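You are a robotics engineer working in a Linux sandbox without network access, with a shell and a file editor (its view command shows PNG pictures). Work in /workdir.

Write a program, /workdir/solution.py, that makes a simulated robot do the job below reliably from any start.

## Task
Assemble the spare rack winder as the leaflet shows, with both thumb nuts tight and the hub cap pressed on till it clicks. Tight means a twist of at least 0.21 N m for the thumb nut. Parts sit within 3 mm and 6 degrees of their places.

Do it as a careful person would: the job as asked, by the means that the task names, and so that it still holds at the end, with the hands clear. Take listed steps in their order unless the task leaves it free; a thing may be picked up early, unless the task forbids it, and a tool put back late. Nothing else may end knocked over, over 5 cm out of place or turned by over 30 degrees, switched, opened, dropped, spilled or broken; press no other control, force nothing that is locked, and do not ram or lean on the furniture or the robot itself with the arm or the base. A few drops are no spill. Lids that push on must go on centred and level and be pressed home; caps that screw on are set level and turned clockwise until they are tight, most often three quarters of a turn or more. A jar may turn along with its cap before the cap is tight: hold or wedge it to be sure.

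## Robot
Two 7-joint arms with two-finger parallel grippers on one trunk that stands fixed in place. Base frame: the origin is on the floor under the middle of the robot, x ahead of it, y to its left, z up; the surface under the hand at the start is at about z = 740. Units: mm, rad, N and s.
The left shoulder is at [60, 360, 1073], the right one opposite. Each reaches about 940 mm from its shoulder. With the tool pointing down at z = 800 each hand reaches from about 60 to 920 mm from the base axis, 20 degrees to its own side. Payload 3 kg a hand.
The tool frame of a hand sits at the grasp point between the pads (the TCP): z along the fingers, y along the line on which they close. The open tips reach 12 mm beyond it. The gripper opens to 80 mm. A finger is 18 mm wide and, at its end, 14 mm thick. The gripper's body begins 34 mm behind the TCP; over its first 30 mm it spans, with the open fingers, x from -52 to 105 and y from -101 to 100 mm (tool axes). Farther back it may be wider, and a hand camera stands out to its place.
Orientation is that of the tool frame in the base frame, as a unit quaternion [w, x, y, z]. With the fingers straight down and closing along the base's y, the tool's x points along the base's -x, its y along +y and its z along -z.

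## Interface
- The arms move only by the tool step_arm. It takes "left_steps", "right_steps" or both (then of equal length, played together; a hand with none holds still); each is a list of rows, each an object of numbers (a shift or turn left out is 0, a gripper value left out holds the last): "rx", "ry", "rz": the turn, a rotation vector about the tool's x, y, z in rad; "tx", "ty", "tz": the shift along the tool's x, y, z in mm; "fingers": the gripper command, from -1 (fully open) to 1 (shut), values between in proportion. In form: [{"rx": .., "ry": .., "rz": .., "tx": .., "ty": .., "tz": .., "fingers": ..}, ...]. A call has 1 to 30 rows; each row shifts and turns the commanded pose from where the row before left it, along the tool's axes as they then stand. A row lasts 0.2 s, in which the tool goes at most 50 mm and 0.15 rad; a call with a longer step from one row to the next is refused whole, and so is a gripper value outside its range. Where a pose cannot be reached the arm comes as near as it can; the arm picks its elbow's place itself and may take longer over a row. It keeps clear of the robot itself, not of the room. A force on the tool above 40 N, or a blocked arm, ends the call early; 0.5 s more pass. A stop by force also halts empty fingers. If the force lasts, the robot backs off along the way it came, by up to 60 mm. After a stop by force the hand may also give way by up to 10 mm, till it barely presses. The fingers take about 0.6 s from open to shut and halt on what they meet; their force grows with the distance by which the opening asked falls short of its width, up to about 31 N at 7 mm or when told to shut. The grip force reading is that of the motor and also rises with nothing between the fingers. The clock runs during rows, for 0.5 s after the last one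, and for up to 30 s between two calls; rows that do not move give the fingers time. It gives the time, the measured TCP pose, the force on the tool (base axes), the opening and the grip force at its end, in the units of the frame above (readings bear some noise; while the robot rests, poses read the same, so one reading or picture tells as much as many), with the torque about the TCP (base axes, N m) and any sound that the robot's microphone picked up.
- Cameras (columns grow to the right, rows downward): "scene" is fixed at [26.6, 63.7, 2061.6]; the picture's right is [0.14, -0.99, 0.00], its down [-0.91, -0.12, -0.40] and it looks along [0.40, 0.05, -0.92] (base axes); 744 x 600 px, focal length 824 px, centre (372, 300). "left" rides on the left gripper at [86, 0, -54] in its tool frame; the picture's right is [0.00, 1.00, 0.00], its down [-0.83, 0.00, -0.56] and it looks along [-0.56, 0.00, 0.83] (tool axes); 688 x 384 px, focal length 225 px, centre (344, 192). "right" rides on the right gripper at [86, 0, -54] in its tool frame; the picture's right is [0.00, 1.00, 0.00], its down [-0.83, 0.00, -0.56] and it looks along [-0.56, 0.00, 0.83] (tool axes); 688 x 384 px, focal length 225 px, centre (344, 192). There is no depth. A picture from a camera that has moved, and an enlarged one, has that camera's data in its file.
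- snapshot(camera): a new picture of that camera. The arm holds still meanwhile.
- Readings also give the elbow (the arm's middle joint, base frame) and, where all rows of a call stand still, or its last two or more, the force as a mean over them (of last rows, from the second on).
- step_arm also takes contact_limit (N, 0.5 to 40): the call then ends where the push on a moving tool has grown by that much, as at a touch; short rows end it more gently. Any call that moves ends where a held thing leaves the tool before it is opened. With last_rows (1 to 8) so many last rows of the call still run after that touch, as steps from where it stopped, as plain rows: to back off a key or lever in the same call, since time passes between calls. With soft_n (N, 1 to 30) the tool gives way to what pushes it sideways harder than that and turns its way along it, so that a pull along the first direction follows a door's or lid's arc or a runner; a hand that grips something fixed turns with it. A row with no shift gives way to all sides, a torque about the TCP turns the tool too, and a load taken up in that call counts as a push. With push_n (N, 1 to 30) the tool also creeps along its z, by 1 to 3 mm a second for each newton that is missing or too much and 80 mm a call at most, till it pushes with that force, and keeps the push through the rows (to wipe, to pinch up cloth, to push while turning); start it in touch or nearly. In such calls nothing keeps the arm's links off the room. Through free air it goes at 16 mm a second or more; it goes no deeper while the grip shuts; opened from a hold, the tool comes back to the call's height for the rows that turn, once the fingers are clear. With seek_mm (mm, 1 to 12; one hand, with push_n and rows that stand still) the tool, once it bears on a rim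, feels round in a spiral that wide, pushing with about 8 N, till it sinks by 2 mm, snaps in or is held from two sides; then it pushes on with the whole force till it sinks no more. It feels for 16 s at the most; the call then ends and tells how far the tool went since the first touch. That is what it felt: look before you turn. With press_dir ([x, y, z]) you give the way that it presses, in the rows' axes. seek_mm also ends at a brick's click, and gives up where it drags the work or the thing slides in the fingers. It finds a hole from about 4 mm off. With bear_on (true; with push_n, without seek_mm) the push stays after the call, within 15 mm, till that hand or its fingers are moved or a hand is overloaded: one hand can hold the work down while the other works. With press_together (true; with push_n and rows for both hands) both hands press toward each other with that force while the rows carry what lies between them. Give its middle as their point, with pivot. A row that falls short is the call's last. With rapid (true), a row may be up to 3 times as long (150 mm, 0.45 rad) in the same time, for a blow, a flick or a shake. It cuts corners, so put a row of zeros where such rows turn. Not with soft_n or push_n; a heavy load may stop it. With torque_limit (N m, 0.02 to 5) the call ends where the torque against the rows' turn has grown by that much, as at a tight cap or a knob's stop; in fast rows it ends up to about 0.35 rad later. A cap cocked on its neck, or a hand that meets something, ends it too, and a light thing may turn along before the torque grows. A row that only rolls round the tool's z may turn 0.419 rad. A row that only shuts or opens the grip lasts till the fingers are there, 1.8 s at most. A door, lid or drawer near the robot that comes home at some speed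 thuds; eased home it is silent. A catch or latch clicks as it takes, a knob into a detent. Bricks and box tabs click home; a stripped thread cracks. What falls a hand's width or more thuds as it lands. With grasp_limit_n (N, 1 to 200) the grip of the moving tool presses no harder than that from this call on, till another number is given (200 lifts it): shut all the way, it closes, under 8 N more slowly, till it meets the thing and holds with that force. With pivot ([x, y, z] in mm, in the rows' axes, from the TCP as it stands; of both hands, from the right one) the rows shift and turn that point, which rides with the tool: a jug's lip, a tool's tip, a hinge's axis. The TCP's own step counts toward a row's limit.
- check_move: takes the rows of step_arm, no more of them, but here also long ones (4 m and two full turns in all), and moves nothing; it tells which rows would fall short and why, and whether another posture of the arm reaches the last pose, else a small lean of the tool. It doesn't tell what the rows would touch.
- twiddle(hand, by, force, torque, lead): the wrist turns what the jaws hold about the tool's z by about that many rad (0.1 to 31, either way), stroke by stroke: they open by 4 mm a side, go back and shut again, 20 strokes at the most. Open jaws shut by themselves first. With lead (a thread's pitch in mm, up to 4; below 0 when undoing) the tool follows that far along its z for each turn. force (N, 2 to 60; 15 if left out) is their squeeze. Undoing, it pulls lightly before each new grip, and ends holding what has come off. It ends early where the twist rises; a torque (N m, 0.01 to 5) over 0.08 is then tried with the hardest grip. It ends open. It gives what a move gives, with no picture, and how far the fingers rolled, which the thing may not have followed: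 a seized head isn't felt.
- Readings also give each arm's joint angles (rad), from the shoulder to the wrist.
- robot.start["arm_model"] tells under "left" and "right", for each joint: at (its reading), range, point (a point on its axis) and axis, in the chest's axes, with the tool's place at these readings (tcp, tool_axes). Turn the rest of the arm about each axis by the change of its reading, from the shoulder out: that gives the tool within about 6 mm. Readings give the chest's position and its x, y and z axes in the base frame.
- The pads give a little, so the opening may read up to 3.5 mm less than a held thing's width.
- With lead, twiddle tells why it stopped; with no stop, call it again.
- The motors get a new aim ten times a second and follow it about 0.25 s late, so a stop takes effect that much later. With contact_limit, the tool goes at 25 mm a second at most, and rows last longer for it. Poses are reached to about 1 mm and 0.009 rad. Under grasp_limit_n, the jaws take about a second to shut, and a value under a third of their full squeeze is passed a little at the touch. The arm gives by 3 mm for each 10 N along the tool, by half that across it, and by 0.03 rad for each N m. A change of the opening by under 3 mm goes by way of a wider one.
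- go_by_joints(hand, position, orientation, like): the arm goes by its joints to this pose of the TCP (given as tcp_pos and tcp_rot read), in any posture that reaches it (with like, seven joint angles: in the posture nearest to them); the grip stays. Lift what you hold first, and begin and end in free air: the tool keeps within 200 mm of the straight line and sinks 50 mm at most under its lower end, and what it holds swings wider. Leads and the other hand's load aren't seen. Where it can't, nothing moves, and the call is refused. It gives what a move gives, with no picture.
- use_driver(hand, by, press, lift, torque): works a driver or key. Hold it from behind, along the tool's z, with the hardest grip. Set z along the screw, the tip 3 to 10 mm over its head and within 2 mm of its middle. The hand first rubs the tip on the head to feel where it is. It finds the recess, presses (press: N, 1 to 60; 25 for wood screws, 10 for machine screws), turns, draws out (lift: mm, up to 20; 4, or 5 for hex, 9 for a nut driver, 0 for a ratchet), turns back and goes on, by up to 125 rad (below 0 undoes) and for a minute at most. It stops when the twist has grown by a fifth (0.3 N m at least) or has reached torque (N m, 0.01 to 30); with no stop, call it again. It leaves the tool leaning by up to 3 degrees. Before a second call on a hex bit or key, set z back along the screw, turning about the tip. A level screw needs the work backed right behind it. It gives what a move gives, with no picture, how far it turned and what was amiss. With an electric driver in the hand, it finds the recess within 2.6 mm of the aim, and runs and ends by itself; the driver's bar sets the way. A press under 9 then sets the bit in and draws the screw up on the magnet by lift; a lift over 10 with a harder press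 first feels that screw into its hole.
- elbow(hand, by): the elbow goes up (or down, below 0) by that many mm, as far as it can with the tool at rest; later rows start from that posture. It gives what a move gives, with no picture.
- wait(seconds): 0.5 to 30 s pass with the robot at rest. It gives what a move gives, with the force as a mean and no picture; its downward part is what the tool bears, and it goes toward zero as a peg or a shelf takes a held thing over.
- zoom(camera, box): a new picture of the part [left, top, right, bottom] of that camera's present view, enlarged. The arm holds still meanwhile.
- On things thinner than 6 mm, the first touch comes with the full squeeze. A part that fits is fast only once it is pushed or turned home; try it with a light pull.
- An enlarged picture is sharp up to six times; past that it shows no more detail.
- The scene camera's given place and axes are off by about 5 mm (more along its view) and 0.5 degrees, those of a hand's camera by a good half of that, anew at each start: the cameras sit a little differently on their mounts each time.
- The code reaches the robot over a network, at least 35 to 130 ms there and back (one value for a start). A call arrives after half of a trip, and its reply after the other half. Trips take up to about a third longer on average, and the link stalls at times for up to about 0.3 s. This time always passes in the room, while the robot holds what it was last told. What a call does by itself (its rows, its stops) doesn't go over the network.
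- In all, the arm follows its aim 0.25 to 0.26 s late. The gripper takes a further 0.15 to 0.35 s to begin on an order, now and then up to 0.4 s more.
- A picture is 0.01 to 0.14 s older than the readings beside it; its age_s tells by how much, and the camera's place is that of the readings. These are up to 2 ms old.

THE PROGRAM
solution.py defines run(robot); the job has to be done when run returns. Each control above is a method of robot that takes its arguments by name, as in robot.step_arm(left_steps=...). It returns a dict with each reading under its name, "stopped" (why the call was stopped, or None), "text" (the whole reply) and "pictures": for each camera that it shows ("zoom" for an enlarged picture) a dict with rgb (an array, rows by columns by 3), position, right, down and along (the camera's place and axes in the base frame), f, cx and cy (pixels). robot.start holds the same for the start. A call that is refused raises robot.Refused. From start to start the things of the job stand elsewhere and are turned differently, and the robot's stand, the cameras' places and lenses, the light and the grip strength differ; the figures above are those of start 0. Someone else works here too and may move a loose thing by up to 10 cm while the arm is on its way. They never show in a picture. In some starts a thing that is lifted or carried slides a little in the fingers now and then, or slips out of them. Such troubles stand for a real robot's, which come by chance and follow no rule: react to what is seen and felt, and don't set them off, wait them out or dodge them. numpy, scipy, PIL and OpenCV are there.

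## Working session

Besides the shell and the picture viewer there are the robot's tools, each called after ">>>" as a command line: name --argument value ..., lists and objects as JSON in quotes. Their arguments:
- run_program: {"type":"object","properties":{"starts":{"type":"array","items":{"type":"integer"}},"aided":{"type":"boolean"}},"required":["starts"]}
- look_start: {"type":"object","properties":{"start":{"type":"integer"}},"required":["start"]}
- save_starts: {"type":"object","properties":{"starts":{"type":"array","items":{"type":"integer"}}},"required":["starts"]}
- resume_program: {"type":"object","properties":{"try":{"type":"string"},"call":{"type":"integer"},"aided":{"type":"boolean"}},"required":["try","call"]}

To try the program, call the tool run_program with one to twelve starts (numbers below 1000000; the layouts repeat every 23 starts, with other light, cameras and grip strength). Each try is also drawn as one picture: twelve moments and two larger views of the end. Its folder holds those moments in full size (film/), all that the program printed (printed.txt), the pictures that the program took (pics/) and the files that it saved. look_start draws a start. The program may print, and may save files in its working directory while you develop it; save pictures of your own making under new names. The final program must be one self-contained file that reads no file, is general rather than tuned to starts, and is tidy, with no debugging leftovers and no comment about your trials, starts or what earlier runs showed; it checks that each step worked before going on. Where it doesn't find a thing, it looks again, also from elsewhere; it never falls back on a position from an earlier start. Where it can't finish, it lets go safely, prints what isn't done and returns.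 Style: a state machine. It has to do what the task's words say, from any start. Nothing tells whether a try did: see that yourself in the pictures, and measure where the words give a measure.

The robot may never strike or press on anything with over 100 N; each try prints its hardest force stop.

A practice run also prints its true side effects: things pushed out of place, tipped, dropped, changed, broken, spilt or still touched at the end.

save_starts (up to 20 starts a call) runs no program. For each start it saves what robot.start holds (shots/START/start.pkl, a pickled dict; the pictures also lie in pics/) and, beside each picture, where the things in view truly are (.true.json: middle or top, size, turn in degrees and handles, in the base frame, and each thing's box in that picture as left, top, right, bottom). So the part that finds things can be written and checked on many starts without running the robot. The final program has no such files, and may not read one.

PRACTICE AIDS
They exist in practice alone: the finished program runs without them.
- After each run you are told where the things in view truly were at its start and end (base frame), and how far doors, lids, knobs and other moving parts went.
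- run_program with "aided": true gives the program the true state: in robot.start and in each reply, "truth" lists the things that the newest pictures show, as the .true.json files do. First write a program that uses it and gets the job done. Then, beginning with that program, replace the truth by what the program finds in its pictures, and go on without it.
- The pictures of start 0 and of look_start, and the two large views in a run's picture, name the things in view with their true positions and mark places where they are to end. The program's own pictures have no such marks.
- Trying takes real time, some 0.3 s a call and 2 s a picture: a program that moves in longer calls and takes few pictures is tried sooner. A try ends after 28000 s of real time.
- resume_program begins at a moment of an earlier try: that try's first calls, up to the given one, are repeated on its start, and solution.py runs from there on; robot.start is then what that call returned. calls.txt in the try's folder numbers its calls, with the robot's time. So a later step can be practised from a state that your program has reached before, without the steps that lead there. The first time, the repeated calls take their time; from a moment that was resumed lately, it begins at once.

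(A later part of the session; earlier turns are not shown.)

View /workdir/v/a.png

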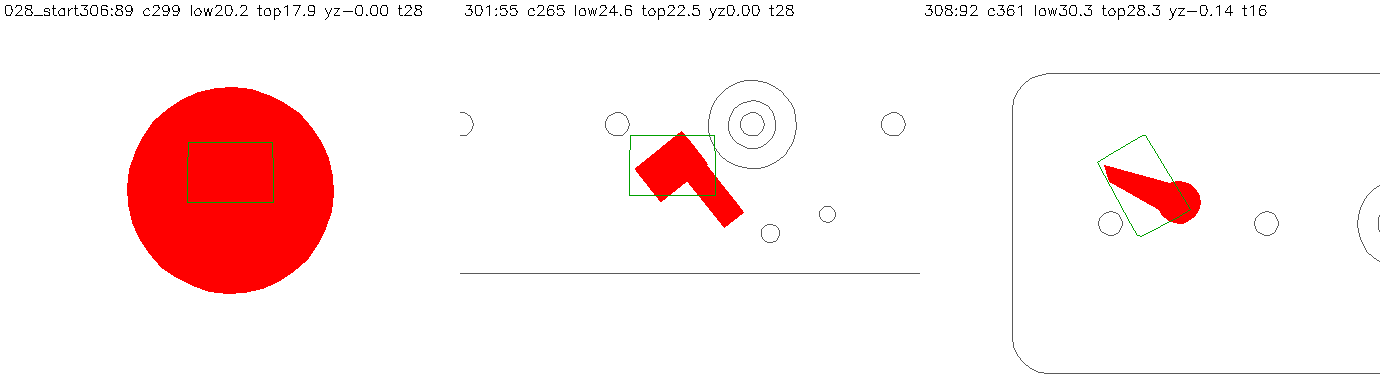

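>>> run_program --starts '[313,306,242,299,301,305,308,309,312,316,311,319]' --aided true

```text
start 313: the program ran to its end; ended at 1827 s after 984 calls; force stops 0; side effects: winder nut0 is still touched; picture: runs/032_start313/film.png
truly, at the start (base frame, mm): wire drum middle [545.0, 274.0, 747.0], turned 25.0 degrees; wire drum middle [563.0, 382.0, 747.0], turned -96.0 degrees; large gear middle [848.0, 374.0, 758.0], turned 101.0 degrees; ratchet wheel middle [686.0, 343.0, 762.0], turned -173.0 degrees; small gear middle [575.0, 144.0, 750.0], turned -144.0 degrees; pawl middle [835.0, 73.0, 750.0], turned 167.0 degrees; spacer sleeve middle [665.0, -162.0, 773.0], turned -40.0 degrees; spacer sleeve middle [675.0, -200.0, 773.0], turned 26.0 degrees; cover plate middle [813.0, -190.0, 761.0], turned -90.0 degrees; crank handle middle [608.0, 53.0, 750.0], turned -58.0 degrees; thumb nut middle [726.0, -236.0, 756.0], turned -26.0 degrees; thumb nut middle [582.0, -79.0, 747.0], turned -100.0 degrees; hub cap middle [822.0, -12.0, 748.0], turned -171.0 degrees; beige parts board middle [743.0, -190.0, 755.0], turned -90.0 degrees; winder wall plate middle [718.0, 70.0, 792.0], turned -90.0 degrees; green parts board middle [743.0, 330.0, 744.0], turned -90.0 degrees
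truly, at the end (base frame, mm): wire drum middle [714.0, 88.0, 755.0], turned 9.0 degrees; wire drum middle [714.0, 88.0, 769.0], turned -66.0 degrees; large gear middle [714.0, 88.0, 785.0], turned 76.0 degrees; ratchet wheel middle [712.0, 43.0, 761.0], turned 106.0 degrees; small gear middle [712.0, 43.0, 784.0], turned 86.0 degrees; pawl middle [685.0, 29.0, 758.0], turned -111.0 degrees; spacer sleeve middle [716.0, 139.0, 772.0], turned -85.0 degrees; spacer sleeve middle [709.0, -4.0, 772.0], turned 30.0 degrees; cover plate middle [713.0, 67.0, 799.0], turned -92.0 degrees; crank handle middle [608.0, 53.0, 750.0], turned -57.0 degrees; thumb nut middle [726.0, -235.0, 796.0], turned -25.0 degrees; thumb nut middle [716.0, 139.0, 811.0], turned -112.0 degrees; hub cap middle [822.0, -12.0, 748.0], turned -171.0 degrees; beige parts board middle [743.0, -190.0, 755.0], turned -90.0 degrees; yellow t-shirt middle [806.0, -434.0, 776.0]; blue wash tub middle [798.0, -438.0, 762.0], turned 90.0 degrees
The ratchet wheel on the shaft does not show.
carry: the ratchet wheel is no longer in the fingers
CUT by dev cap
end: left 5 states 217 calls 984 real 2507 cpu 324

start 306: the program ran to its end; ended at 1879 s after 844 calls; force stops 0; side effects: none; picture: runs/032_start306/film.png
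truly, at the start (base frame, mm): wire drum middle [750.0, 252.0, 756.0], turned 136.0 degrees; wire drum middle [587.0, 319.0, 747.0], turned 113.0 degrees; large gear middle [918.0, 381.0, 749.0], turned -142.0 degrees; ratchet wheel middle [581.0, 21.0, 753.0], turned 133.0 degrees; small gear middle [602.0, 155.0, 750.0], turned -153.0 degrees; pawl middle [828.0, 182.0, 745.0], turned -3.0 degrees; spacer sleeve middle [831.0, 79.0, 764.0], turned 90.0 degrees; spacer sleeve middle [599.0, -68.0, 764.0], turned 161.0 degrees; cover plate middle [813.0, -190.0, 761.0], turned -90.0 degrees; crank handle middle [619.0, -226.0, 754.0], turned 36.0 degrees; thumb nut middle [674.0, -78.0, 756.0], turned -67.0 degrees; thumb nut middle [775.0, -71.0, 756.0], turned 92.0 degrees; hub cap middle [759.0, -204.0, 757.0], turned -99.0 degrees; winder wall plate middle [718.0, 70.0, 792.0], turned -90.0 degrees; green parts board middle [743.0, 330.0, 744.0], turned -90.0 degrees; beige parts board middle [743.0, -190.0, 755.0], turned -90.0 degrees
truly, at the end (base frame, mm): wire drum middle [718.0, 90.0, 755.0], turned 125.0 degrees; wire drum middle [718.0, 90.0, 769.0], turned -121.0 degrees; large gear middle [718.0, 90.0, 785.0], turned 172.0 degrees; ratchet wheel middle [718.0, 45.0, 761.0], turned 154.0 degrees; small gear middle [732.0, 20.0, 758.0], turned 81.0 degrees; pawl middle [692.0, 30.0, 758.0], turned -114.0 degrees; spacer sleeve middle [831.0, 79.0, 764.0], turned 90.0 degrees; spacer sleeve middle [599.0, -68.0, 764.0], turned 161.0 degrees; cover plate middle [813.0, -190.0, 761.0], turned -90.0 degrees; crank handle middle [619.0, -226.0, 754.0], turned 36.0 degrees; thumb nut middle [674.0, -78.0, 756.0], turned -67.0 degrees; thumb nut middle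 [775.0, -71.0, 756.0], turned 92.0 degrees; hub cap middle [759.0, -204.0, 757.0], turned -99.0 degrees; winder wall plate middle [718.0, 70.0, 792.0], turned -90.0 degrees; beige parts board middle [743.0, -190.0, 755.0], turned -90.0 degrees; winder leaflet middle [1004.0, 92.0, 873.0], turned -89.0 degrees
The wire drum does not show under the hand.
The wire drum on the axle does not show.
The wire drum is moved to a free spot first.
make_room: there is no way to take the small gear
make_room: there is no way to take the small gear
make_room: there is no way to take the small gear
make_room: there is no way to take the small gear
make_room: there is no way to take the small gear
make_room: there is no way to take the small gear
make_room: there is no way to take the small gear
make_room: there is no way to take the small gear
make_room: there is no way to take the small gear
make_room: there is no way to take the small gear
CUT by dev cap
end: left 11 states 216 calls 844 real 2512 cpu 592

start 242: the program ran to its end; ended at 1679 s after 955 calls; force stops 0; side effects: none; picture: runs/032_start242/film.png
truly, at the start (base frame, mm): wire drum middle [786.0, 321.0, 756.0], turned 83.0 degrees; wire drum middle [586.0, 344.0, 747.0], turned -95.0 degrees; large gear middle [883.0, 455.0, 755.0], turned 95.0 degrees; ratchet wheel middle [834.0, 177.0, 753.0], turned -121.0 degrees; small gear middle [843.0, 381.0, 759.0], turned -64.0 degrees; pawl middle [834.0, 53.0, 750.0], turned -39.0 degrees; spacer sleeve middle [588.0, 118.0, 764.0], turned -78.0 degrees; spacer sleeve middle [603.0, -140.0, 748.0], turned -92.0 degrees; cover plate middle [813.0, -140.0, 761.0], turned -90.0 degrees; crank handle middle [738.0, -80.0, 784.0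], turned -90.0 degrees; thumb nut middle [621.0, -68.0, 749.0], turned -134.0 degrees; thumb nut middle [829.0, -21.0, 756.0], turned -30.0 degrees; hub cap middle [558.0, -156.0, 748.0], turned -15.0 degrees; beige parts board middle [743.0, -140.0, 755.0], turned -90.0 degrees; green parts board middle [747.0, 372.0, 744.0], turned -90.0 degrees; winder wall plate middle [718.0, 120.0, 792.0], turned -90.0 degrees
truly, at the end (base frame, mm): wire drum middle [719.0, 141.0, 769.0], turned 65.0 degrees; wire drum middle [719.0, 142.0, 755.0], turned -123.0 degrees; large gear middle [719.0, 141.0, 785.0], turned -94.0 degrees; ratchet wheel middle [718.0, 96.0, 761.0], turned -135.0 degrees; small gear middle [718.0, 96.0, 784.0], turned -83.0 degrees; pawl middle [691.0, 82.0, 758.0], turned -112.0 degrees; spacer sleeve middle [720.0, 193.0, 772.0], turned -83.0 degrees; spacer sleeve middle [716.0, 49.0, 772.0], turned 161.0 degrees; cover plate middle [718.0, 121.0, 799.0], turned -92.0 degrees; crank handle middle [743.0, 65.0, 837.0], turned -52.0 degrees; thumb nut middle [717.0, 49.0, 811.0], turned -130.0 degrees; thumb nut middle [721.0, 193.0, 811.0], turned 14.0 degrees; hub cap middle [718.0, 96.0, 842.0], turned 11.0 degrees
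The small gear does not show under the hand.
end: left 0 states 218 calls 955 real 2466 cpu 266

start 299: the program ran to its end; ended at 1689 s after 1037 calls; force stops 0; side effects: none; picture: runs/032_start299/film.png
truly, at the start (base frame, mm): wire drum middle [583.0, 420.0, 756.0], turned -90.0 degrees; wire drum middle [462.0, 91.0, 747.0], turned -70.0 degrees; large gear middle [438.0, 378.0, 749.0], turned 172.0 degrees; ratchet wheel middle [485.0, 225.0, 753.0], turned -115.0 degrees; small gear middle [667.0, 339.0, 759.0], turned 50.0 degrees; pawl middle [710.0, 67.0, 750.0], turned -88.0 degrees; spacer sleeve middle [500.0, -21.0, 764.0], turned 40.0 degrees; spacer sleeve middle [489.0, -82.0, 764.0], turned -28.0 degrees; cover plate middle [713.0, -190.0, 761.0], turned -90.0 degrees; crank handle middle [590.0, -113.0, 758.0], turned -102.0 degrees; thumb nut middle [773.0, 84.0, 747.0], turned 169.0 degrees; thumb nut middle [440.0, -170.0, 747.0], turned -66.0 degrees; hub cap middle [707.0, -63.0, 757.0], turned 68.0 degrees; green parts board middle [643.0, 330.0, 744.0], turned -90.0 degrees; beige parts board middle [643.0, -190.0, 755.0], turned -90.0 degrees; winder wall plate middle [618.0, 70.0, 792.0], turned -90.0 degrees
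truly, at the end (base frame, mm): wire drum middle [618.0, 95.0, 755.0], turned 154.0 degrees; wire drum middle [619.0, 95.0, 769.0], turned -114.0 degrees; large gear middle [619.0, 95.0, 785.0], turned 145.0 degrees; ratchet wheel middle [618.0, 50.0, 761.0], turned -135.0 degrees; small gear middle [618.0, 50.0, 784.0], turned -112.0 degrees; pawl middle [591.0, 35.0, 758.0], turned -110.0 degrees; spacer sleeve middle [620.0, 147.0, 772.0], turned 3.0 degrees; spacer sleeve middle [617.0, 2.0, 772.0], turned 66.0 degrees; cover plate middle [618.0, 74.0, 799.0], turned -91.0 degrees; crank handle middle [590.0, -113.0, 758.0], turned -102.0 degrees; thumb nut middle [603.0, 34.0, 811.0], turned 174.0 degrees; thumb nut middle [620.0, 147.0, 811.0], turned -58.0 degrees; hub cap middle [707.0, -63.0, 757.0], turned 68.0 degrees; red t-shirt middle [691.0, 575.0, 776.0]; yellow t-shirt middle [706.0, -434.0, 776.0]; blue wash tub middle [698.0, -438.0, 762.0], turned 90.0 degrees
carry: the left arm fell short
The spacer sleeve did not go on.
The spacer sleeve did not go on.
The spacer sleeve did not go on.
end: left 5 states 204 calls 1037 real 2390 cpu 230

start 301: the program ran to its end; ended at 626 s after 297 calls; force stops 0; side effects: none; picture: runs/032_start301/film.png
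truly, at the start (base frame, mm): wire drum middle [527.0, 287.0, 754.0], turned -46.0 degrees; wire drum middle [406.0, 176.0, 747.0], turned -83.0 degrees; large gear middle [756.0, 298.0, 758.0], turned 134.0 degrees; ratchet wheel middle [652.0, 111.0, 762.0], turned -20.0 degrees; small gear middle [552.0, 214.0, 759.0], turned 153.0 degrees; pawl middle [520.0, -77.0, 750.0], turned -46.0 degrees; spacer sleeve middle [723.0, -402.0, 773.0], turned 116.0 degrees; spacer sleeve middle [479.0, -368.0, 764.0], turned 11.0 degrees; cover plate middle [713.0, -290.0, 761.0], turned -90.0 degrees; crank handle middle [522.0, -291.0, 754.0], turned 5.0 degrees; thumb nut middle [731.0, 40.0, 747.0], turned 145.0 degrees; thumb nut middle [823.0, -288.0, 747.0], turned 163.0 degrees; hub cap middle [545.0, -237.0, 757.0], turned -11.0 degrees; beige parts board middle [643.0, -290.0, 755.0], turned -90.0 degrees; green parts board middle [643.0, 230.0, 744.0], turned -90.0 degrees; yellow t-shirt middle [706.0, -534.0, 776.0]
truly, at the end (base frame, mm): wire drum middle [527.0, 287.0, 754.0], turned -46.0 degrees; wire drum middle [406.0, 176.0, 747.0], turned -83.0 degrees; large gear middle [756.0, 298.0, 758.0], turned 134.0 degrees; ratchet wheel middle [621.0, 14.0, 760.0], turned -4.0 degrees; small gear middle [552.0, 214.0, 759.0], turned 153.0 degrees; pawl middle [520.0, -77.0, 750.0], turned -46.0 degrees; spacer sleeve middle [723.0, -402.0, 773.0], turned 116.0 degrees; spacer sleeve middle [479.0, -368.0, 764.0], turned 11.0 degrees; cover plate middle [713.0, -290.0, 761.0], turned -90.0 degrees; crank handle middle [522.0, -291.0, 754.0], turned 5.0 degrees; thumb nut middle [731.0, 40.0, 747.0], turned 145.0 degrees; thumb nut middle [823.0, -288.0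, 747.0], turned 163.0 degrees; hub cap middle [545.0, -237.0, 757.0], turned -11.0 degrees; red t-shirt middle [690.0, 474.0, 776.0]; yellow t-shirt middle [706.0, -534.0, 776.0]; blue wash tub middle [698.0, -538.0, 762.0], turned 90.0 degrees
end: left 16 states 31 calls 297 real 1028 cpu 188

start 305: the program ran to its end; ended at 1142 s after 623 calls; force stops 0; side effects: none; picture: runs/032_start305/film.png
truly, at the start (base frame, mm): wire drum middle [795.0, 453.0, 756.0], turned 120.0 degrees; wire drum middle [687.0, 446.0, 756.0], turned -99.0 degrees; large gear middle [483.0, 406.0, 749.0], turned -51.0 degrees; ratchet wheel middle [846.0, 375.0, 753.0], turned -130.0 degrees; small gear middle [649.0, 292.0, 759.0], turned 121.0 degrees; pawl middle [810.0, 128.0, 750.0], turned -57.0 degrees; spacer sleeve middle [552.0, -104.0, 748.0], turned 92.0 degrees; spacer sleeve middle [641.0, -116.0, 773.0], turned 67.0 degrees; cover plate middle [763.0, -140.0, 761.0], turned -90.0 degrees; crank handle middle [471.0, 147.0, 750.0], turned 40.0 degrees; thumb nut middle [516.0, 81.0, 747.0], turned 14.0 degrees; thumb nut middle [584.0, -217.0, 756.0], turned -82.0 degrees; hub cap middle [817.0, 36.0, 748.0], turned -71.0 degrees; beige parts board middle [693.0, -140.0, 755.0], turned -90.0 degrees; green parts board middle [693.0, 380.0, 744.0], turned -90.0 degrees; yellow t-shirt middle [756.0, -384.0, 776.0]
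truly, at the end (base frame, mm): wire drum middle [668.0, 140.0, 755.0], turned -30.0 degrees; wire drum middle [668.0, 140.0, 769.0], turned 129.0 degrees; large gear middle [667.0, 140.0, 785.0], turned -66.0 degrees; ratchet wheel middle [667.0, 95.0, 761.0], turned -165.0 degrees; small gear middle [671.0, 99.0, 849.0], turned 66.0 degrees; pawl middle [640.0, 80.0, 758.0], turned -109.0 degrees; spacer sleeve middle [552.0, -104.0, 748.0], turned 92.0 degrees; spacer sleeve middle [641.0, -116.0, 773.0], turned 67.0 degrees; cover plate middle [763.0, -140.0, 761.0], turned -90.0 degrees; crank handle middle [471.0, 147.0, 750.0], turned 40.0 degrees; thumb nut middle [516.0, 81.0, 747.0], turned 14.0 degrees; thumb nut middle [584.0, -217.0, 756.0], turned -82.0 degrees; hub cap middle [817.0, 36.0, 748.0], turned -71.0 degrees; green parts board middle [693.0, 380.0, 744.0], turned -90.0 degrees; red t-shirt middle [740.0, 624.0, 776.0]
The small gear on the shaft does not show.
end: left 11 states 120 calls 623 real 1506 cpu 205

start 308: the program ran to its end; ended at 1586 s after 945 calls; force stops 0; side effects: none; picture: runs/032_start308/film.png
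truly, at the start (base frame, mm): wire drum middle [513.0, 139.0, 747.0], turned -51.0 degrees; wire drum middle [648.0, 297.0, 756.0], turned 61.0 degrees; large gear middle [793.0, 308.0, 758.0], turned -90.0 degrees; ratchet wheel middle [829.0, 29.0, 753.0], turned -175.0 degrees; small gear middle [628.0, -6.0, 750.0], turned -123.0 degrees; pawl middle [792.0, 190.0, 759.0], turned 159.0 degrees; spacer sleeve middle [664.0, -168.0, 773.0], turned 99.0 degrees; spacer sleeve middle [606.0, -291.0, 764.0], turned -69.0 degrees; cover plate middle [813.0, -290.0, 761.0], turned -90.0 degrees; crank handle middle [612.0, -199.0, 754.0], turned 1.0 degrees; thumb nut middle [755.0, -179.0, 756.0], turned -14.0 degrees; thumb nut middle [613.0, -129.0, 747.0], turned -8.0 degrees; hub cap middle [698.0, -212.0, 757.0], turned -85.0 degrees; green parts board middle [743.0, 230.0, 744.0], turned -90.0 degrees; beige parts board middle [743.0, -290.0, 755.0], turned -90.0 degrees; winder wall plate middle [718.0, -30.0, 792.0], turned -90.0 degrees
truly, at the end (base frame, mm): wire drum middle [715.0, -7.0, 755.0], turned -90.0 degrees; wire drum middle [715.0, -6.0, 769.0], turned 13.0 degrees; large gear middle [715.0, -6.0, 785.0], turned 125.0 degrees; ratchet wheel middle [716.0, -51.0, 761.0], turned -178.0 degrees; small gear middle [716.0, -51.0, 784.0], turned 59.0 degrees; pawl middle [689.0, -66.0, 758.0], turned -109.0 degrees; spacer sleeve middle [715.0, 45.0, 772.0], turned 99.0 degrees; spacer sleeve middle [715.0, -98.0, 772.0], turned -59.0 degrees; cover plate middle [715.0, -27.0, 799.0], turned -90.0 degrees; crank handle middle [741.0, -82.0, 837.0], turned -50.0 degrees; thumb nut middle [716.0, -99.0, 811.0], turned -37.0 degrees; thumb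 nut middle [715.0, 45.0, 811.0], turned -15.0 degrees; hub cap middle [716.0, -52.0, 842.0], turned -50.0 degrees
The pawl on the pin does not show.
end: left 0 states 234 calls 945 real 2338 cpu 271

start 309: the program ran to its end; ended at 964 s after 538 calls; force stops 0; side effects: none; picture: runs/032_start309/film.png
truly, at the start (base frame, mm): wire drum middle [668.0, 216.0, 756.0], turned 113.0 degrees; wire drum middle [536.0, 201.0, 747.0], turned -135.0 degrees; large gear middle [599.0, 314.0, 749.0], turned -36.0 degrees; ratchet wheel middle [580.0, 55.0, 753.0], turned 150.0 degrees; small gear middle [617.0, 114.0, 750.0], turned 40.0 degrees; pawl middle [805.0, -24.0, 750.0], turned 165.0 degrees; spacer sleeve middle [590.0, -210.0, 764.0], turned 62.0 degrees; spacer sleeve middle [588.0, -368.0, 764.0], turned -151.0 degrees; cover plate middle [813.0, -240.0, 761.0], turned -90.0 degrees; crank handle middle [736.0, -235.0, 758.0], turned 177.0 degrees; thumb nut middle [593.0, -129.0, 747.0], turned 78.0 degrees; thumb nut middle [876.0, -277.0, 747.0], turned -117.0 degrees; hub cap middle [641.0, 20.0, 748.0], turned -44.0 degrees; winder wall plate middle [718.0, 20.0, 792.0], turned -90.0 degrees; green parts board middle [743.0, 280.0, 744.0], turned -90.0 degrees; beige parts board middle [743.0, -240.0, 755.0], turned -90.0 degrees
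truly, at the end (base frame, mm): wire drum middle [718.0, 41.0, 755.0], turned 126.0 degrees; wire drum middle [718.0, 40.0, 769.0], turned -137.0 degrees; large gear middle [718.0, 40.0, 785.0], turned -44.0 degrees; ratchet wheel middle [718.0, -5.0, 761.0], turned 136.0 degrees; small gear middle [697.0, 53.0, 798.0], turned 40.0 degrees; pawl middle [692.0, -20.0, 758.0], turned -110.0 degrees; spacer sleeve middle [590.0, -210.0, 764.0], turned 62.0 degrees; spacer sleeve middle [588.0, -368.0, 764.0], turned -151.0 degrees; cover plate middle [813.0, -240.0, 761.0], turned -90.0 degrees; crank handle middle [736.0, -235.0, 758.0], turned 177.0 degrees; thumb nut middle [593.0, -129.0, 747.0], turned 78.0 degrees; thumb nut middle [876.0, -277.0, 747.0], turned -117.0 degrees; hub cap middle [641.0, 20.0, 748.0], turned -44.0 degrees
end: left 11 states 106 calls 538 real 1248 cpu 153

start 312: the program ran to its end; ended at 1138 s after 574 calls; force stops 0; side effects: none; picture: runs/032_start312/film.png
truly, at the start (base frame, mm): wire drum middle [763.0, 433.0, 756.0], turned 155.0 degrees; wire drum middle [491.0, 434.0, 747.0], turned 100.0 degrees; large gear middle [553.0, 346.0, 754.0], turned 15.0 degrees; ratchet wheel middle [787.0, 165.0, 753.0], turned 105.0 degrees; small gear middle [858.0, 370.0, 750.0], turned -62.0 degrees; pawl middle [516.0, 279.0, 750.0], turned 175.0 degrees; spacer sleeve middle [855.0, -187.0, 764.0], turned -51.0 degrees; spacer sleeve middle [782.0, -253.0, 773.0], turned 83.0 degrees; cover plate middle [763.0, -140.0, 761.0], turned -90.0 degrees; crank handle middle [578.0, -164.0, 755.0], turned 163.0 degrees; thumb nut middle [769.0, 64.0, 747.0], turned 15.0 degrees; thumb nut middle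 [515.0, 186.0, 747.0], turned -63.0 degrees; hub cap middle [496.0, -235.0, 748.0], turned 179.0 degrees; winder wall plate middle [668.0, 120.0, 792.0], turned -90.0 degrees; beige parts board middle [693.0, -140.0, 755.0], turned -90.0 degrees; yellow t-shirt middle [756.0, -384.0, 776.0]
truly, at the end (base frame, mm): wire drum middle [668.0, 140.0, 769.0], turned 20.0 degrees; wire drum middle [668.0, 140.0, 755.0], turned 70.0 degrees; large gear middle [668.0, 140.0, 785.0], turned -47.0 degrees; ratchet wheel middle [668.0, 95.0, 761.0], turned 91.0 degrees; small gear middle [945.0, 382.0, 750.0], turned -63.0 degrees; pawl middle [641.0, 80.0, 758.0], turned -111.0 degrees; spacer sleeve middle [782.0, -253.0, 773.0], turned 83.0 degrees; cover plate middle [763.0, -140.0, 761.0], turned -90.0 degrees; crank handle middle [578.0, -164.0, 755.0], turned 163.0 degrees; thumb nut middle [769.0, 64.0, 747.0], turned 15.0 degrees; thumb nut middle [515.0, 186.0, 747.0], turned -63.0 degrees; hub cap middle [496.0, -235.0, 748.0], turned 179.0 degrees; green parts board middle [693.0, 380.0, 744.0], turned -90.0 degrees; red t-shirt middle [740.0, 624.0, 776.0]
The fingers did not close on the pawl.
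The small gear does not show under the hand.
make_room: there is no way to take the small gear
make_room: there is no way to take the small gear
make_room: there is no way to take the small gear
make_room: there is no way to take the small gear
make_room: there is no way to take the small gear
make_room: there is no way to take the small gear
make_room: there is no way to take the small gear
make_room: there is no way to take the small gear
make_room: there is no way to take the small gear
make_room: there is no way to take the small gear
make_room: there is no way to take the small gear
end: left 11 states 168 calls 574 real 1510 cpu 236

start 316: the program ran to its end; ended at 1716 s after 956 calls; force stops 0; side effects: none; picture: runs/032_start316/film.png
truly, at the start (base frame, mm): wire drum middle [635.0, 340.0, 756.0], turned -148.0 degrees; wire drum middle [586.0, 133.0, 747.0], turned 58.0 degrees; large gear middle [656.0, 245.0, 758.0], turned 94.0 degrees; ratchet wheel middle [599.0, 55.0, 753.0], turned -24.0 degrees; small gear middle [769.0, 217.0, 759.0], turned 41.0 degrees; pawl middle [535.0, 288.0, 750.0], turned 148.0 degrees; spacer sleeve middle [660.0, -126.0, 773.0], turned -109.0 degrees; spacer sleeve middle [455.0, -219.0, 764.0], turned 133.0 degrees; cover plate middle [813.0, -240.0, 761.0], turned -90.0 degrees; crank handle middle [807.0, 77.0, 750.0], turned -85.0 degrees; thumb nut middle [570.0, -344.0, 747.0], turned -110.0 degrees; thumb nut middle [905.0, -292.0, 747.0], turned -163.0 degrees; hub cap middle [577.0, -60.0, 748.0], turned 135.0 degrees; beige parts board middle [743.0, -240.0, 755.0], turned -90.0 degrees; green parts board middle [743.0, 280.0, 744.0], turned -90.0 degrees; yellow t-shirt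 middle [806.0, -484.0, 776.0]
truly, at the end (base frame, mm): wire drum middle [721.0, 40.0, 755.0], turned -174.0 degrees; wire drum middle [720.0, 40.0, 769.0], turned 58.0 degrees; large gear middle [720.0, 40.0, 785.0], turned 73.0 degrees; ratchet wheel middle [722.0, -5.0, 761.0], turned -40.0 degrees; small gear middle [722.0, -5.0, 784.0], turned 39.0 degrees; spacer sleeve middle [719.0, 92.0, 772.0], turned -119.0 degrees; spacer sleeve middle [723.0, -52.0, 772.0], turned -137.0 degrees; cover plate middle [720.0, 20.0, 799.0], turned -89.0 degrees; crank handle middle [807.0, 77.0, 750.0], turned -85.0 degrees; thumb nut middle [722.0, -52.0, 811.0], turned -99.0 degrees; thumb nut middle [719.0, 92.0, 811.0], turned -154.0 degrees; hub cap middle [577.0, -60.0, 748.0], turned 135.0 degrees; winder wall plate middle [721.0, 20.0, 792.0], turned -89.0 degrees; beige parts board middle [743.0, -240.0, 755.0], turned -90.0 degrees; winder leaflet middle [1005.0, 42.0, 873.0], turned -87.0 degrees; green parts board middle [743.0, 280.0, 744.0], turned -90.0 degrees
The small gear does not show under the hand.
CUT by dev cap
end: left 5 states 201 calls 956 real 2549 cpu 311

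start 311: the program ran to its end; ended at 1309 s after 710 calls; force stops 0; side effects: none; picture: runs/032_start311/film.png
truly, at the start (base frame, mm): wire drum middle [786.0, 322.0, 756.0], turned 83.0 degrees; wire drum middle [586.0, 344.0, 747.0], turned -95.0 degrees; large gear middle [883.0, 456.0, 755.0], turned 95.0 degrees; ratchet wheel middle [834.0, 177.0, 753.0], turned -121.0 degrees; small gear middle [843.0, 382.0, 759.0], turned -64.0 degrees; pawl middle [834.0, 53.0, 750.0], turned -39.0 degrees; spacer sleeve middle [588.0, 118.0, 764.0], turned -78.0 degrees; spacer sleeve middle [604.0, -140.0, 748.0], turned -92.0 degrees; cover plate middle [813.0, -140.0, 761.0], turned -90.0 degrees; crank handle middle [738.0, -79.0, 784.0], turned -90.0 degrees; thumb nut middle [621.0, -68.0, 749.0], turned -134.0 degrees; thumb nut middle [829.0, -21.0, 756.0], turned -30.0 degrees; hub cap middle [558.0, -156.0, 748.0], turned -15.0 degrees; beige parts board middle [743.0, -140.0, 755.0], turned -90.0 degrees; yellow t-shirt middle [806.0, -384.0, 776.0]; blue wash tub middle [798.0, -388.0, 762.0], turned 90.0 degrees
truly, at the end (base frame, mm): wire drum middle [718.0, 140.0, 769.0], turned 51.0 degrees; wire drum middle [718.0, 139.0, 755.0], turned -136.0 degrees; large gear middle [719.0, 139.0, 785.0], turned 42.0 degrees; ratchet wheel middle [719.0, 94.0, 761.0], turned -132.0 degrees; small gear middle [690.0, 143.0, 794.0], turned -72.0 degrees; pawl middle [693.0, 78.0, 758.0], turned -117.0 degrees; spacer sleeve middle [588.0, 118.0, 764.0], turned -78.0 degrees; spacer sleeve middle [604.0, -140.0, 748.0], turned -92.0 degrees; cover plate middle [813.0, -140.0, 761.0], turned -90.0 degrees; crank handle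 middle [738.0, -79.0, 784.0], turned -90.0 degrees; thumb nut middle [621.0, -68.0, 749.0], turned -134.0 degrees; thumb nut middle [829.0, -21.0, 756.0], turned -30.0 degrees; hub cap middle [558.0, -156.0, 748.0], turned -15.0 degrees
end: left 11 states 137 calls 710 real 1798 cpu 265

start 319: the program ran to its end; ended at 1664 s after 924 calls; force stops 0; side effects: none; picture: runs/032_start319/film.png
truly, at the start (base frame, mm): wire drum middle [536.0, 154.0, 756.0], turned 14.0 degrees; wire drum middle [640.0, 138.0, 756.0], turned 105.0 degrees; large gear middle [445.0, 250.0, 749.0], turned 145.0 degrees; ratchet wheel middle [818.0, 231.0, 753.0], turned -47.0 degrees; small gear middle [746.0, 133.0, 759.0], turned -9.0 degrees; pawl middle [700.0, 282.0, 759.0], turned -138.0 degrees; spacer sleeve middle [414.0, -192.0, 764.0], turned -115.0 degrees; spacer sleeve middle [466.0, -210.0, 764.0], turned -143.0 degrees; cover plate middle [713.0, -290.0, 761.0], turned -90.0 degrees; crank handle middle [504.0, 13.0, 749.0], turned 131.0 degrees; thumb nut middle [792.0, -331.0, 747.0], turned -30.0 degrees; thumb nut middle [524.0, -387.0, 749.0], turned -54.0 degrees; hub cap middle [573.0, -315.0, 757.0], turned 106.0 degrees; beige parts board middle [643.0, -290.0, 755.0], turned -90.0 degrees; green parts board middle [643.0, 230.0, 744.0], turned -90.0 degrees; winder wall plate middle [618.0, -30.0, 792.0], turned -90.0 degrees
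truly, at the end (base frame, mm): wire drum middle [618.0, -11.0, 769.0], turned -77.0 degrees; wire drum middle [618.0, -11.0, 755.0], turned 119.0 degrees; large gear middle [618.0, -11.0, 785.0], turned 113.0 degrees; ratchet wheel middle [618.0, -56.0, 761.0], turned -74.0 degrees; small gear middle [617.0, -56.0, 784.0], turned -178.0 degrees; pawl middle [590.0, -70.0, 758.0], turned -112.0 degrees; spacer sleeve middle [619.0, 41.0, 772.0], turned -86.0 degrees; spacer sleeve middle [616.0, -103.0, 772.0], turned 176.0 degrees; cover plate middle [618.0, -31.0, 799.0], turned -91.0 degrees; crank handle middle [462.0, -2.0, 749.0], turned 97.0 degrees; thumb nut middle [619.0, 41.0, 811.0], turned -11.0 degrees; thumb nut middle [616.0, -103.0, 811.0], turned -49.0 degrees; hub cap middle [573.0, -315.0, 757.0], turned 106.0 degrees; winder wall plate middle [618.0, -31.0, 792.0], turned -91.0 degrees; green parts board middle [643.0, 231.0, 744.0], turned -90.0 degrees; yellow t-shirt middle [706.0, -534.0, 776.0]
The pawl on the pin does not show.
The pawl on the pin does not show.
CUT by dev cap
end: left 4 states 215 calls 924 real 2514 cpu 346
```

```bash
cd /workdir && cp old/final_029.py solution.py; cat src/d_find.py; sed -n '/^class View/,/^class Camera/p' src/c_view.py | head -130; grep -n "def best_shift" -A32 src/c_view.py; grep -n "def agreement" -A16 src/c_view.py; grep -n "def trace" -A18 src/c_view.py
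```

```text
# --------------------------------------------------------------------------
# Maps of the bench, made from several views
# --------------------------------------------------------------------------

CELL = 2.0
MAP_CORNER, MAP_SIZE = np.array([250.0, -700.0]), (400, 700)
BOARD_TOP = TABLE + 9


def cells(points):
    """Row and column of the map cells under the points."""
    index = ((points[..., :2] - MAP_CORNER) / CELL).astype(int)
    return np.clip(index[..., 0], 0, MAP_SIZE[0] - 1), np.clip(index[..., 1], 0, MAP_SIZE[1] - 1)


def cell_middles(rows, columns):
    return MAP_CORNER + CELL * (np.stack([rows, columns], -1) + 0.5)


def out_of_reach():
    middles = cell_middles(*np.indices(MAP_SIZE))
    return np.hypot(middles[..., 0] - 60, np.abs(middles[..., 1]) - 360) > 915


def disc(radius):
    reach = int(radius / CELL + 0.5)
    return cv2.getStructuringElement(cv2.MORPH_ELLIPSE, (2 * reach + 1, 2 * reach + 1))


def level_to_picture(view, z):
    """The homography from map (column, row) at a height to a view's pixel indices."""
    x0, y0 = MAP_CORNER + CELL / 2
    level = np.array([[0, CELL, x0], [CELL, 0, y0], [0, 0, z], [0, 0, 1]])
    lens = np.array([[view.f, 0, view.middle[0] - 0.5], [0, view.f, view.middle[1] - 0.5], [0, 0, 1]])
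    return lens @ inverse(view.pose)[:3] @ level


def on_level(view, label, z):
    """A view's labels as they fall on the map at a height."""
    return cv2.warpPerspective(label, level_to_picture(view, z), MAP_SIZE[::-1], borderValue=UNSEEN,
                               flags=cv2.INTER_NEAREST | cv2.WARP_INVERSE_MAP)


class Scan:
    """What views show of the bench. Space is free where one sees the bare bench through it."""

    def __init__(self, views):
        self.views = views
        boards = self.find_boards()
        self.floor = np.where(cv2.dilate(boards, disc(6)) > 0, BOARD_TOP, TABLE).astype(np.float32)
        rims = cv2.morphologyEx(boards, cv2.MORPH_GRADIENT, disc(10)) > 0
        self.labels = [self.label(view, np.where(rims, EDGE, boards).astype(np.uint8)) for view in views]
        self.heights, self.bare = self.carve()
        covered = np.uint8(~self.bare)
        size = int(84 / CELL) | 1
        wide = cv2.morphologyEx(np.pad(covered, size, constant_values=1), cv2.MORPH_OPEN, np.ones((size, size)))
        wide = wide[size:-size, size:-size]
        self.furniture = (cv2.dilate(wide, disc(8)) & cv2.dilate(covered, disc(2))) > 0
        self.fringe = cv2.dilate(wide, disc(16)) > 0
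        self.slices = np.array([self.slice(TABLE + z) for z in (7, 13, 19)])

    @staticmethod
    def label(view, surface):
        """The view's materials. Those of the bench count only in wide patches where the surface has them."""
        label = view.materials().copy()
        due = cv2.warpPerspective(surface, level_to_picture(view, BOARD_TOP), tuple(view.size), flags=cv2.INTER_NEAREST)
        bare = np.uint8((label <= GREEN) & ((label == due) | (due == EDGE)))
        _, patch, stats, _ = cv2.connectedComponentsWithStats(cv2.erode(bare, np.ones((5, 5))))
        wide = np.uint8((patch > 0) & (stats[patch, cv2.CC_STAT_AREA] > 500))
        label[(label <= GREEN) & (cv2.dilate(wide, np.ones((3, 3))) == 0)] = EDGE
        return label

    def slice(self, z):
        return np.array([on_level(view, label, z) for view, label in zip(self.views, self.labels)])

    def find_boards(self):
        """A map of the bench's material: wood, or that of a parts board."""
        votes = np.array([on_level(view, view.materials(), BOARD_TOP) for view in self.views])
        boards = np.zeros(MAP_SIZE, np.uint8)
        for material in (BEIGE, GREEN):
            mask = np.uint8((votes == material).sum(0) > 0.6 * (votes != UNSEEN).sum(0))
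            outlines = cv2.findContours(cv2.morphologyEx(mask, cv2.MORPH_OPEN, disc(5)),
                                        cv2.RETR_EXTERNAL, cv2.CHAIN_APPROX_SIMPLE)[0]
            outline = max(outlines, key=cv2.contourArea, default=None)
            if outline is not None and cv2.contourArea(outline) * CELL ** 2 > 120 ** 2:
                cv2.fillConvexPoly(boards, np.int32(cv2.boxPoints(cv2.minAreaRect(outline)).round()), material)
        return boards

    def carve(self):
        """The height of each cell, and whether it is bare. What is too tall to see over is taken to lean back."""
        heights = np.full(MAP_SIZE, np.nan, np.float32)
        for z in TABLE + np.r_[4:64:6, 64:240:12]:
            labels = self.slice(z)
            free = (labels <= GREEN).any(0) & (z > self.floor)
            heights[free & np.isnan(heights)] = z
        heights[np.isnan(heights)] = z
        bare = heights < self.floor + 6
        rows = np.arange(MAP_SIZE[0])[:, None]
        front = np.maximum.accumulate(np.where(bare, rows, -1), 0)
        leaning = np.minimum(heights, TABLE + 15 + 1.5 * CELL * (rows - front))
        heights = np.where(bare | (front < 0), self.floor, np.where(heights > TABLE + 70, leaning, heights))
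        return cv2.medianBlur(heights.astype(np.float32), 3), bare

    def share(self, materials):
        """Per cell, the share of the views that see one of the materials just above the bench."""
        hits = np.isin(self.slices, materials).sum(1)
        seen = (self.slices != UNSEEN).sum(1)
        return np.where(seen >= 2, hits / np.maximum(seen, 1), 0).max(0).astype(np.float32)


def footprint(shape, where, margin=0):
    mask = np.zeros(MAP_SIZE, np.uint8)
    for solid in shape.solids:
        cv2.fillConvexPoly(mask, cv2.convexHull(np.int32(np.column_stack(cells(apply(where, solid.corners))[::-1]))), 1)
    return cv2.dilate(mask, disc(margin)) > 0
class View:
    """One picture. `blockers` are (shape, pose) pairs that may hide what is looked for."""

    def __init__(self, picture, camera, tool, blockers=()):
        self.rgb, self.camera, self.tool = np.asarray(picture["rgb"]), camera, tool
        self.f, self.middle = picture["f"], np.array([picture["cx"], picture["cy"]], float)
        self.size = np.array(self.rgb.shape[1::-1])
        self.blockers, self.cache = list(blockers), {}

    @property
    def pose(self):
        return self.tool @ self.camera.mount

    @property
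    def eye(self):
        return self.pose[:3, 3]

    def project(self, points):
        local = apply(inverse(self.pose), points)
        return self.middle + self.f * local[..., :2] / np.maximum(local[..., 2:], 1e-3)

    def scale(self, point):
        """Pixels to the millimetre at a point."""
        return self.f / max(apply(inverse(self.pose), point)[2], 1.0)

    def shows(self, points, margin=2):
        uv = self.project(points)
        seen = ((uv > margin) & (uv < self.size - margin)).all(-1) & (np.linalg.norm(points - self.eye, axis=-1) > 40)
        for shape, where in self.blockers:
            back = inverse(where)
            seen[seen] = ~shape.hides(apply(back, points[seen]), apply(back, self.eye))
        return seen

    def colours(self, blur=0.7):
        """Log brightness and two log colour ratios, which shadows leave nearly alone."""
        key = ("colours", blur)
        if key not in self.cache:
            r, g, b = cv2.split(np.log(cv2.GaussianBlur(self.rgb.astype(np.float32), (0, 0), blur) + 10))
            self.cache[key] = cv2.merge([(r + g + b) / 3, r - g, g - b])
        return self.cache[key]

    def silhouette(self, things):
        """A mask of the pixels that the (shape, pose) pairs cover."""
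        mask = np.zeros(self.rgb.shape[:2], np.uint8)
        for shape, where in things:
            for solid in shape.solids:
                uv = np.clip(self.project(apply(where, solid.corners)), -8000, 8000) - 0.5
                cv2.fillConvexPoly(mask, cv2.convexHull(np.int32(uv * 4)), 1, shift=2)
        return mask

    def materials(self):
        """The material at each pixel."""
        if "materials" not in self.cache:
            light, a, b = cv2.split(self.colours(1.2) - self.camera.wood)
            nearest = np.argmin([2 * (a - pa) ** 2 + (b - pb) ** 2 for _, pa, pb in PALETTE], 0)
            label = np.uint8([entry[0] for entry in PALETTE])[nearest]
            label[np.isin(label, (GREY, STEEL)) & (light < -0.75) | (label <= BEIGE) & (light < -1.1)] = DARK
            label[cv2.dilate(self.silhouette(self.blockers), np.ones((9, 9))) > 0] = UNSEEN
            self.cache["materials"] = label
        return self.cache["materials"]

    def grain(self, blur):
        """The local edge direction as (cos, sin) of its doubled angle, short where edges are faint."""
        key = ("grain", blur)
        if key not in self.cache:
            image = self.colours(0.7 if blur < 2 else 1.2) * np.float32([1, 2, 2])
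            gx, gy = (cv2.Sobel(image, cv2.CV_32F, *d, scale=1 / 8) for d in ((1, 0), (0, 1)))
            xx, xy, yy = ((a * b).sum(2) for a, b in ((gx, gx), (gx, gy), (gy, gy)))
            level = xx + yy + 4 * np.median(xx + yy) + 2e-4
            field = cv2.merge([(xx - yy) / level, 2 * xy / level]).astype(np.float32)
            self.cache[key] = cv2.GaussianBlur(field, (0, 0), blur)
        return self.cache[key]


def trace(shape, where, view, most=600):
    """The shape's visible edge points in a view: places, pixels, unit normals and weights."""
    index = shape.visible(apply(inverse(where), view.eye), most)
    points = apply(where, shape.points[index])
    seen = view.shows(points)
    index, points = index[seen], points[seen]
    uv = view.project(points)
    step = view.project(points + 0.1 * shape.tangents[index] @ where[:3, :3].T) - uv
    length = np.linalg.norm(step, axis=1) / (0.1 * view.scale(apply(where, shape.centre)))
    return points, uv, unit(step[:, ::-1] * (1, -1)), shape.weights[index] * np.minimum(length, 1)


def find_edges(view, uv, normals, reach):
    """For each pixel, how far along its normal the likeliest edge lies, and how clear it is (0..1)."""
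    stride = max(0.7, reach / 10)
    offsets = np.arange(-int(reach / stride) - 2, int(reach / stride) + 3) * stride
    image = view.colours(0.7 if stride < 1.2 else 1.2)
    line = uv[:, None] + offsets[:, None] * normals[:, None]
    side = 1.5 * normals[:, None, ::-1] * (1, -1)
    profile = sum(sample(image, line + k * side) for k in (-1, 0, 1)) * (np.float32([1, 2, 2]) / 3)
    slope = np.linalg.norm(profile[:, 2:] - profile[:, :-2], axis=2)
    left, mid, right = slope[:, :-2], slope[:, 1:-1], slope[:, 2:]
    clear = mid / (mid + 0.12)
    merit = np.where((mid >= left) & (mid >= right), clear, 0) * np.exp(-(offsets[2:-2] / reach) ** 2)
    pick = np.arange(len(uv)), merit.argmax(1)
    fine = 0.5 * (right[pick] - left[pick]) / np.maximum(2 * mid[pick] - left[pick] - right[pick], 1e-6)
    return offsets[2:-2][pick[1]] + stride * np.clip(fine, -1, 1), np.where(merit[pick] > 0, clear[pick], 0)


def edge_equations(shape, where, view, reach):
    """Linear equations (mm) for the edges' misfit: points, their push directions, misfits, weights."""
    points, uv, normals, weights = trace(shape, where, view)
    if len(points) < 5:
        return np.zeros((0, 3)), np.zeros((0, 3)), np.zeros(0), np.zeros(0)
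    scale = view.scale(apply(where, shape.centre))
    window = max(reach * scale, 2.0)
    offset, clear = find_edges(view, uv, normals, window)
    local = apply(inverse(view.pose), points)
    push = np.column_stack([normals, -(normals * local[:, :2]).sum(1) / local[:, 2]]) @ view.pose[:3, :3].T
    size = np.linalg.norm(push, axis=1)
    weights = weights * clear ** 2 / (1 + (offset / (0.35 * window)) ** 2)
    return points, push / size[:, None], offset * local[:, 2] / view.f / size, weights


def moved(where, step, pivot):
    """The pose after a small step (shift, rotation vector) about a pivot."""
    return pose(step[:3]) @ about(pivot, pose(rotation=from_rotvec(step[3:]))) @ where


def fit(shape, where, views, reaches, freedom=np.eye(6), doubt=np.inf, pivot=None):
    """Draws a pose onto the edges in the views, looking as far as each of the reaches (mm) in turn.

    The columns of `freedom` are the steps allowed; `doubt` is how far the given pose may be off along each.
    """
    own_pivot = shape.centre if pivot is None else apply(inverse(where), pivot)
    damping = freedom.T @ np.diag([0.3] * 3 + [0.3 * shape.radius ** 2] * 3) @ freedom
249:def best_shift(shape, where, views, shifts, blur):
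250-    """The best agreement over some shifts of the pose, and that pose; blur is in mm."""
251-    centre = apply(where, shape.centre)
252-    total, weight = np.zeros(len(shifts)), 2.0
253-    for view in views:
254-        _, uv, normals, weights = trace(shape, where, view, 110)
255-        if len(uv):
256-            offsets = view.project(centre + shifts) - view.project(centre)
257-            grain = view.grain(2 ** round(np.log2(max(blur * view.scale(centre), 1))))
258-            found = sample(grain, uv + offsets[:, None]).reshape(len(shifts), -1)
259-            total += found @ (doubled(normals) * weights[:, None]).ravel()
260-            weight += weights.sum()
261-    return total.max() / weight, pose(shifts[total.argmax()]) @ where
233:def agreement(shape, where, views, blur=0.8):
234-    """How well the shape's edges lie on edges of the same direction: about 0 by chance, 1 at best."""
235-    total = weight = 0.0
236-    for view in views:
237-        _, uv, normals, weights = trace(shape, where, view)
238-        if len(uv):
239-            total += weights @ (sample(view.grain(blur), uv) * doubled(normals)).sum(1)
240-            weight += weights.sum()
241-    return total / (weight + 5)
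242-
243-
244-def best_of(scored, count):
245-    """The poses with the highest scores among (score, pose) pairs."""
246-    return [where for _, where in sorted(scored, key=lambda entry: -entry[0])[:count]]
247-
248-
249-def best_shift(shape, where, views, shifts, blur):
139:def trace(shape, where, view, most=600):
140-    """The shape's visible edge points in a view: places, pixels, unit normals and weights."""
141-    index = shape.visible(apply(inverse(where), view.eye), most)
142-    points = apply(where, shape.points[index])
143-    seen = view.shows(points)
144-    index, points = index[seen], points[seen]
145-    uv = view.project(points)
146-    step = view.project(points + 0.1 * shape.tangents[index] @ where[:3, :3].T) - uv
147-    length = np.linalg.norm(step, axis=1) / (0.1 * view.scale(apply(where, shape.centre)))
148-    return points, uv, unit(step[:, ::-1] * (1, -1)), shape.weights[index] * np.minimum(length, 1)
149-
150-
151-def find_edges(view, uv, normals, reach):
152-    """For each pixel, how far along its normal the likeliest edge lies, and how clear it is (0..1)."""
153-    stride = max(0.7, reach / 10)
154-    offsets = np.arange(-int(reach / stride) - 2, int(reach / stride) + 3) * stride
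155-    image = view.colours(0.7 if stride < 1.2 else 1.2)
156-    line = uv[:, None] + offsets[:, None] * normals[:, None]
157-    side = 1.5 * normals[:, None, ::-1] * (1, -1)
```

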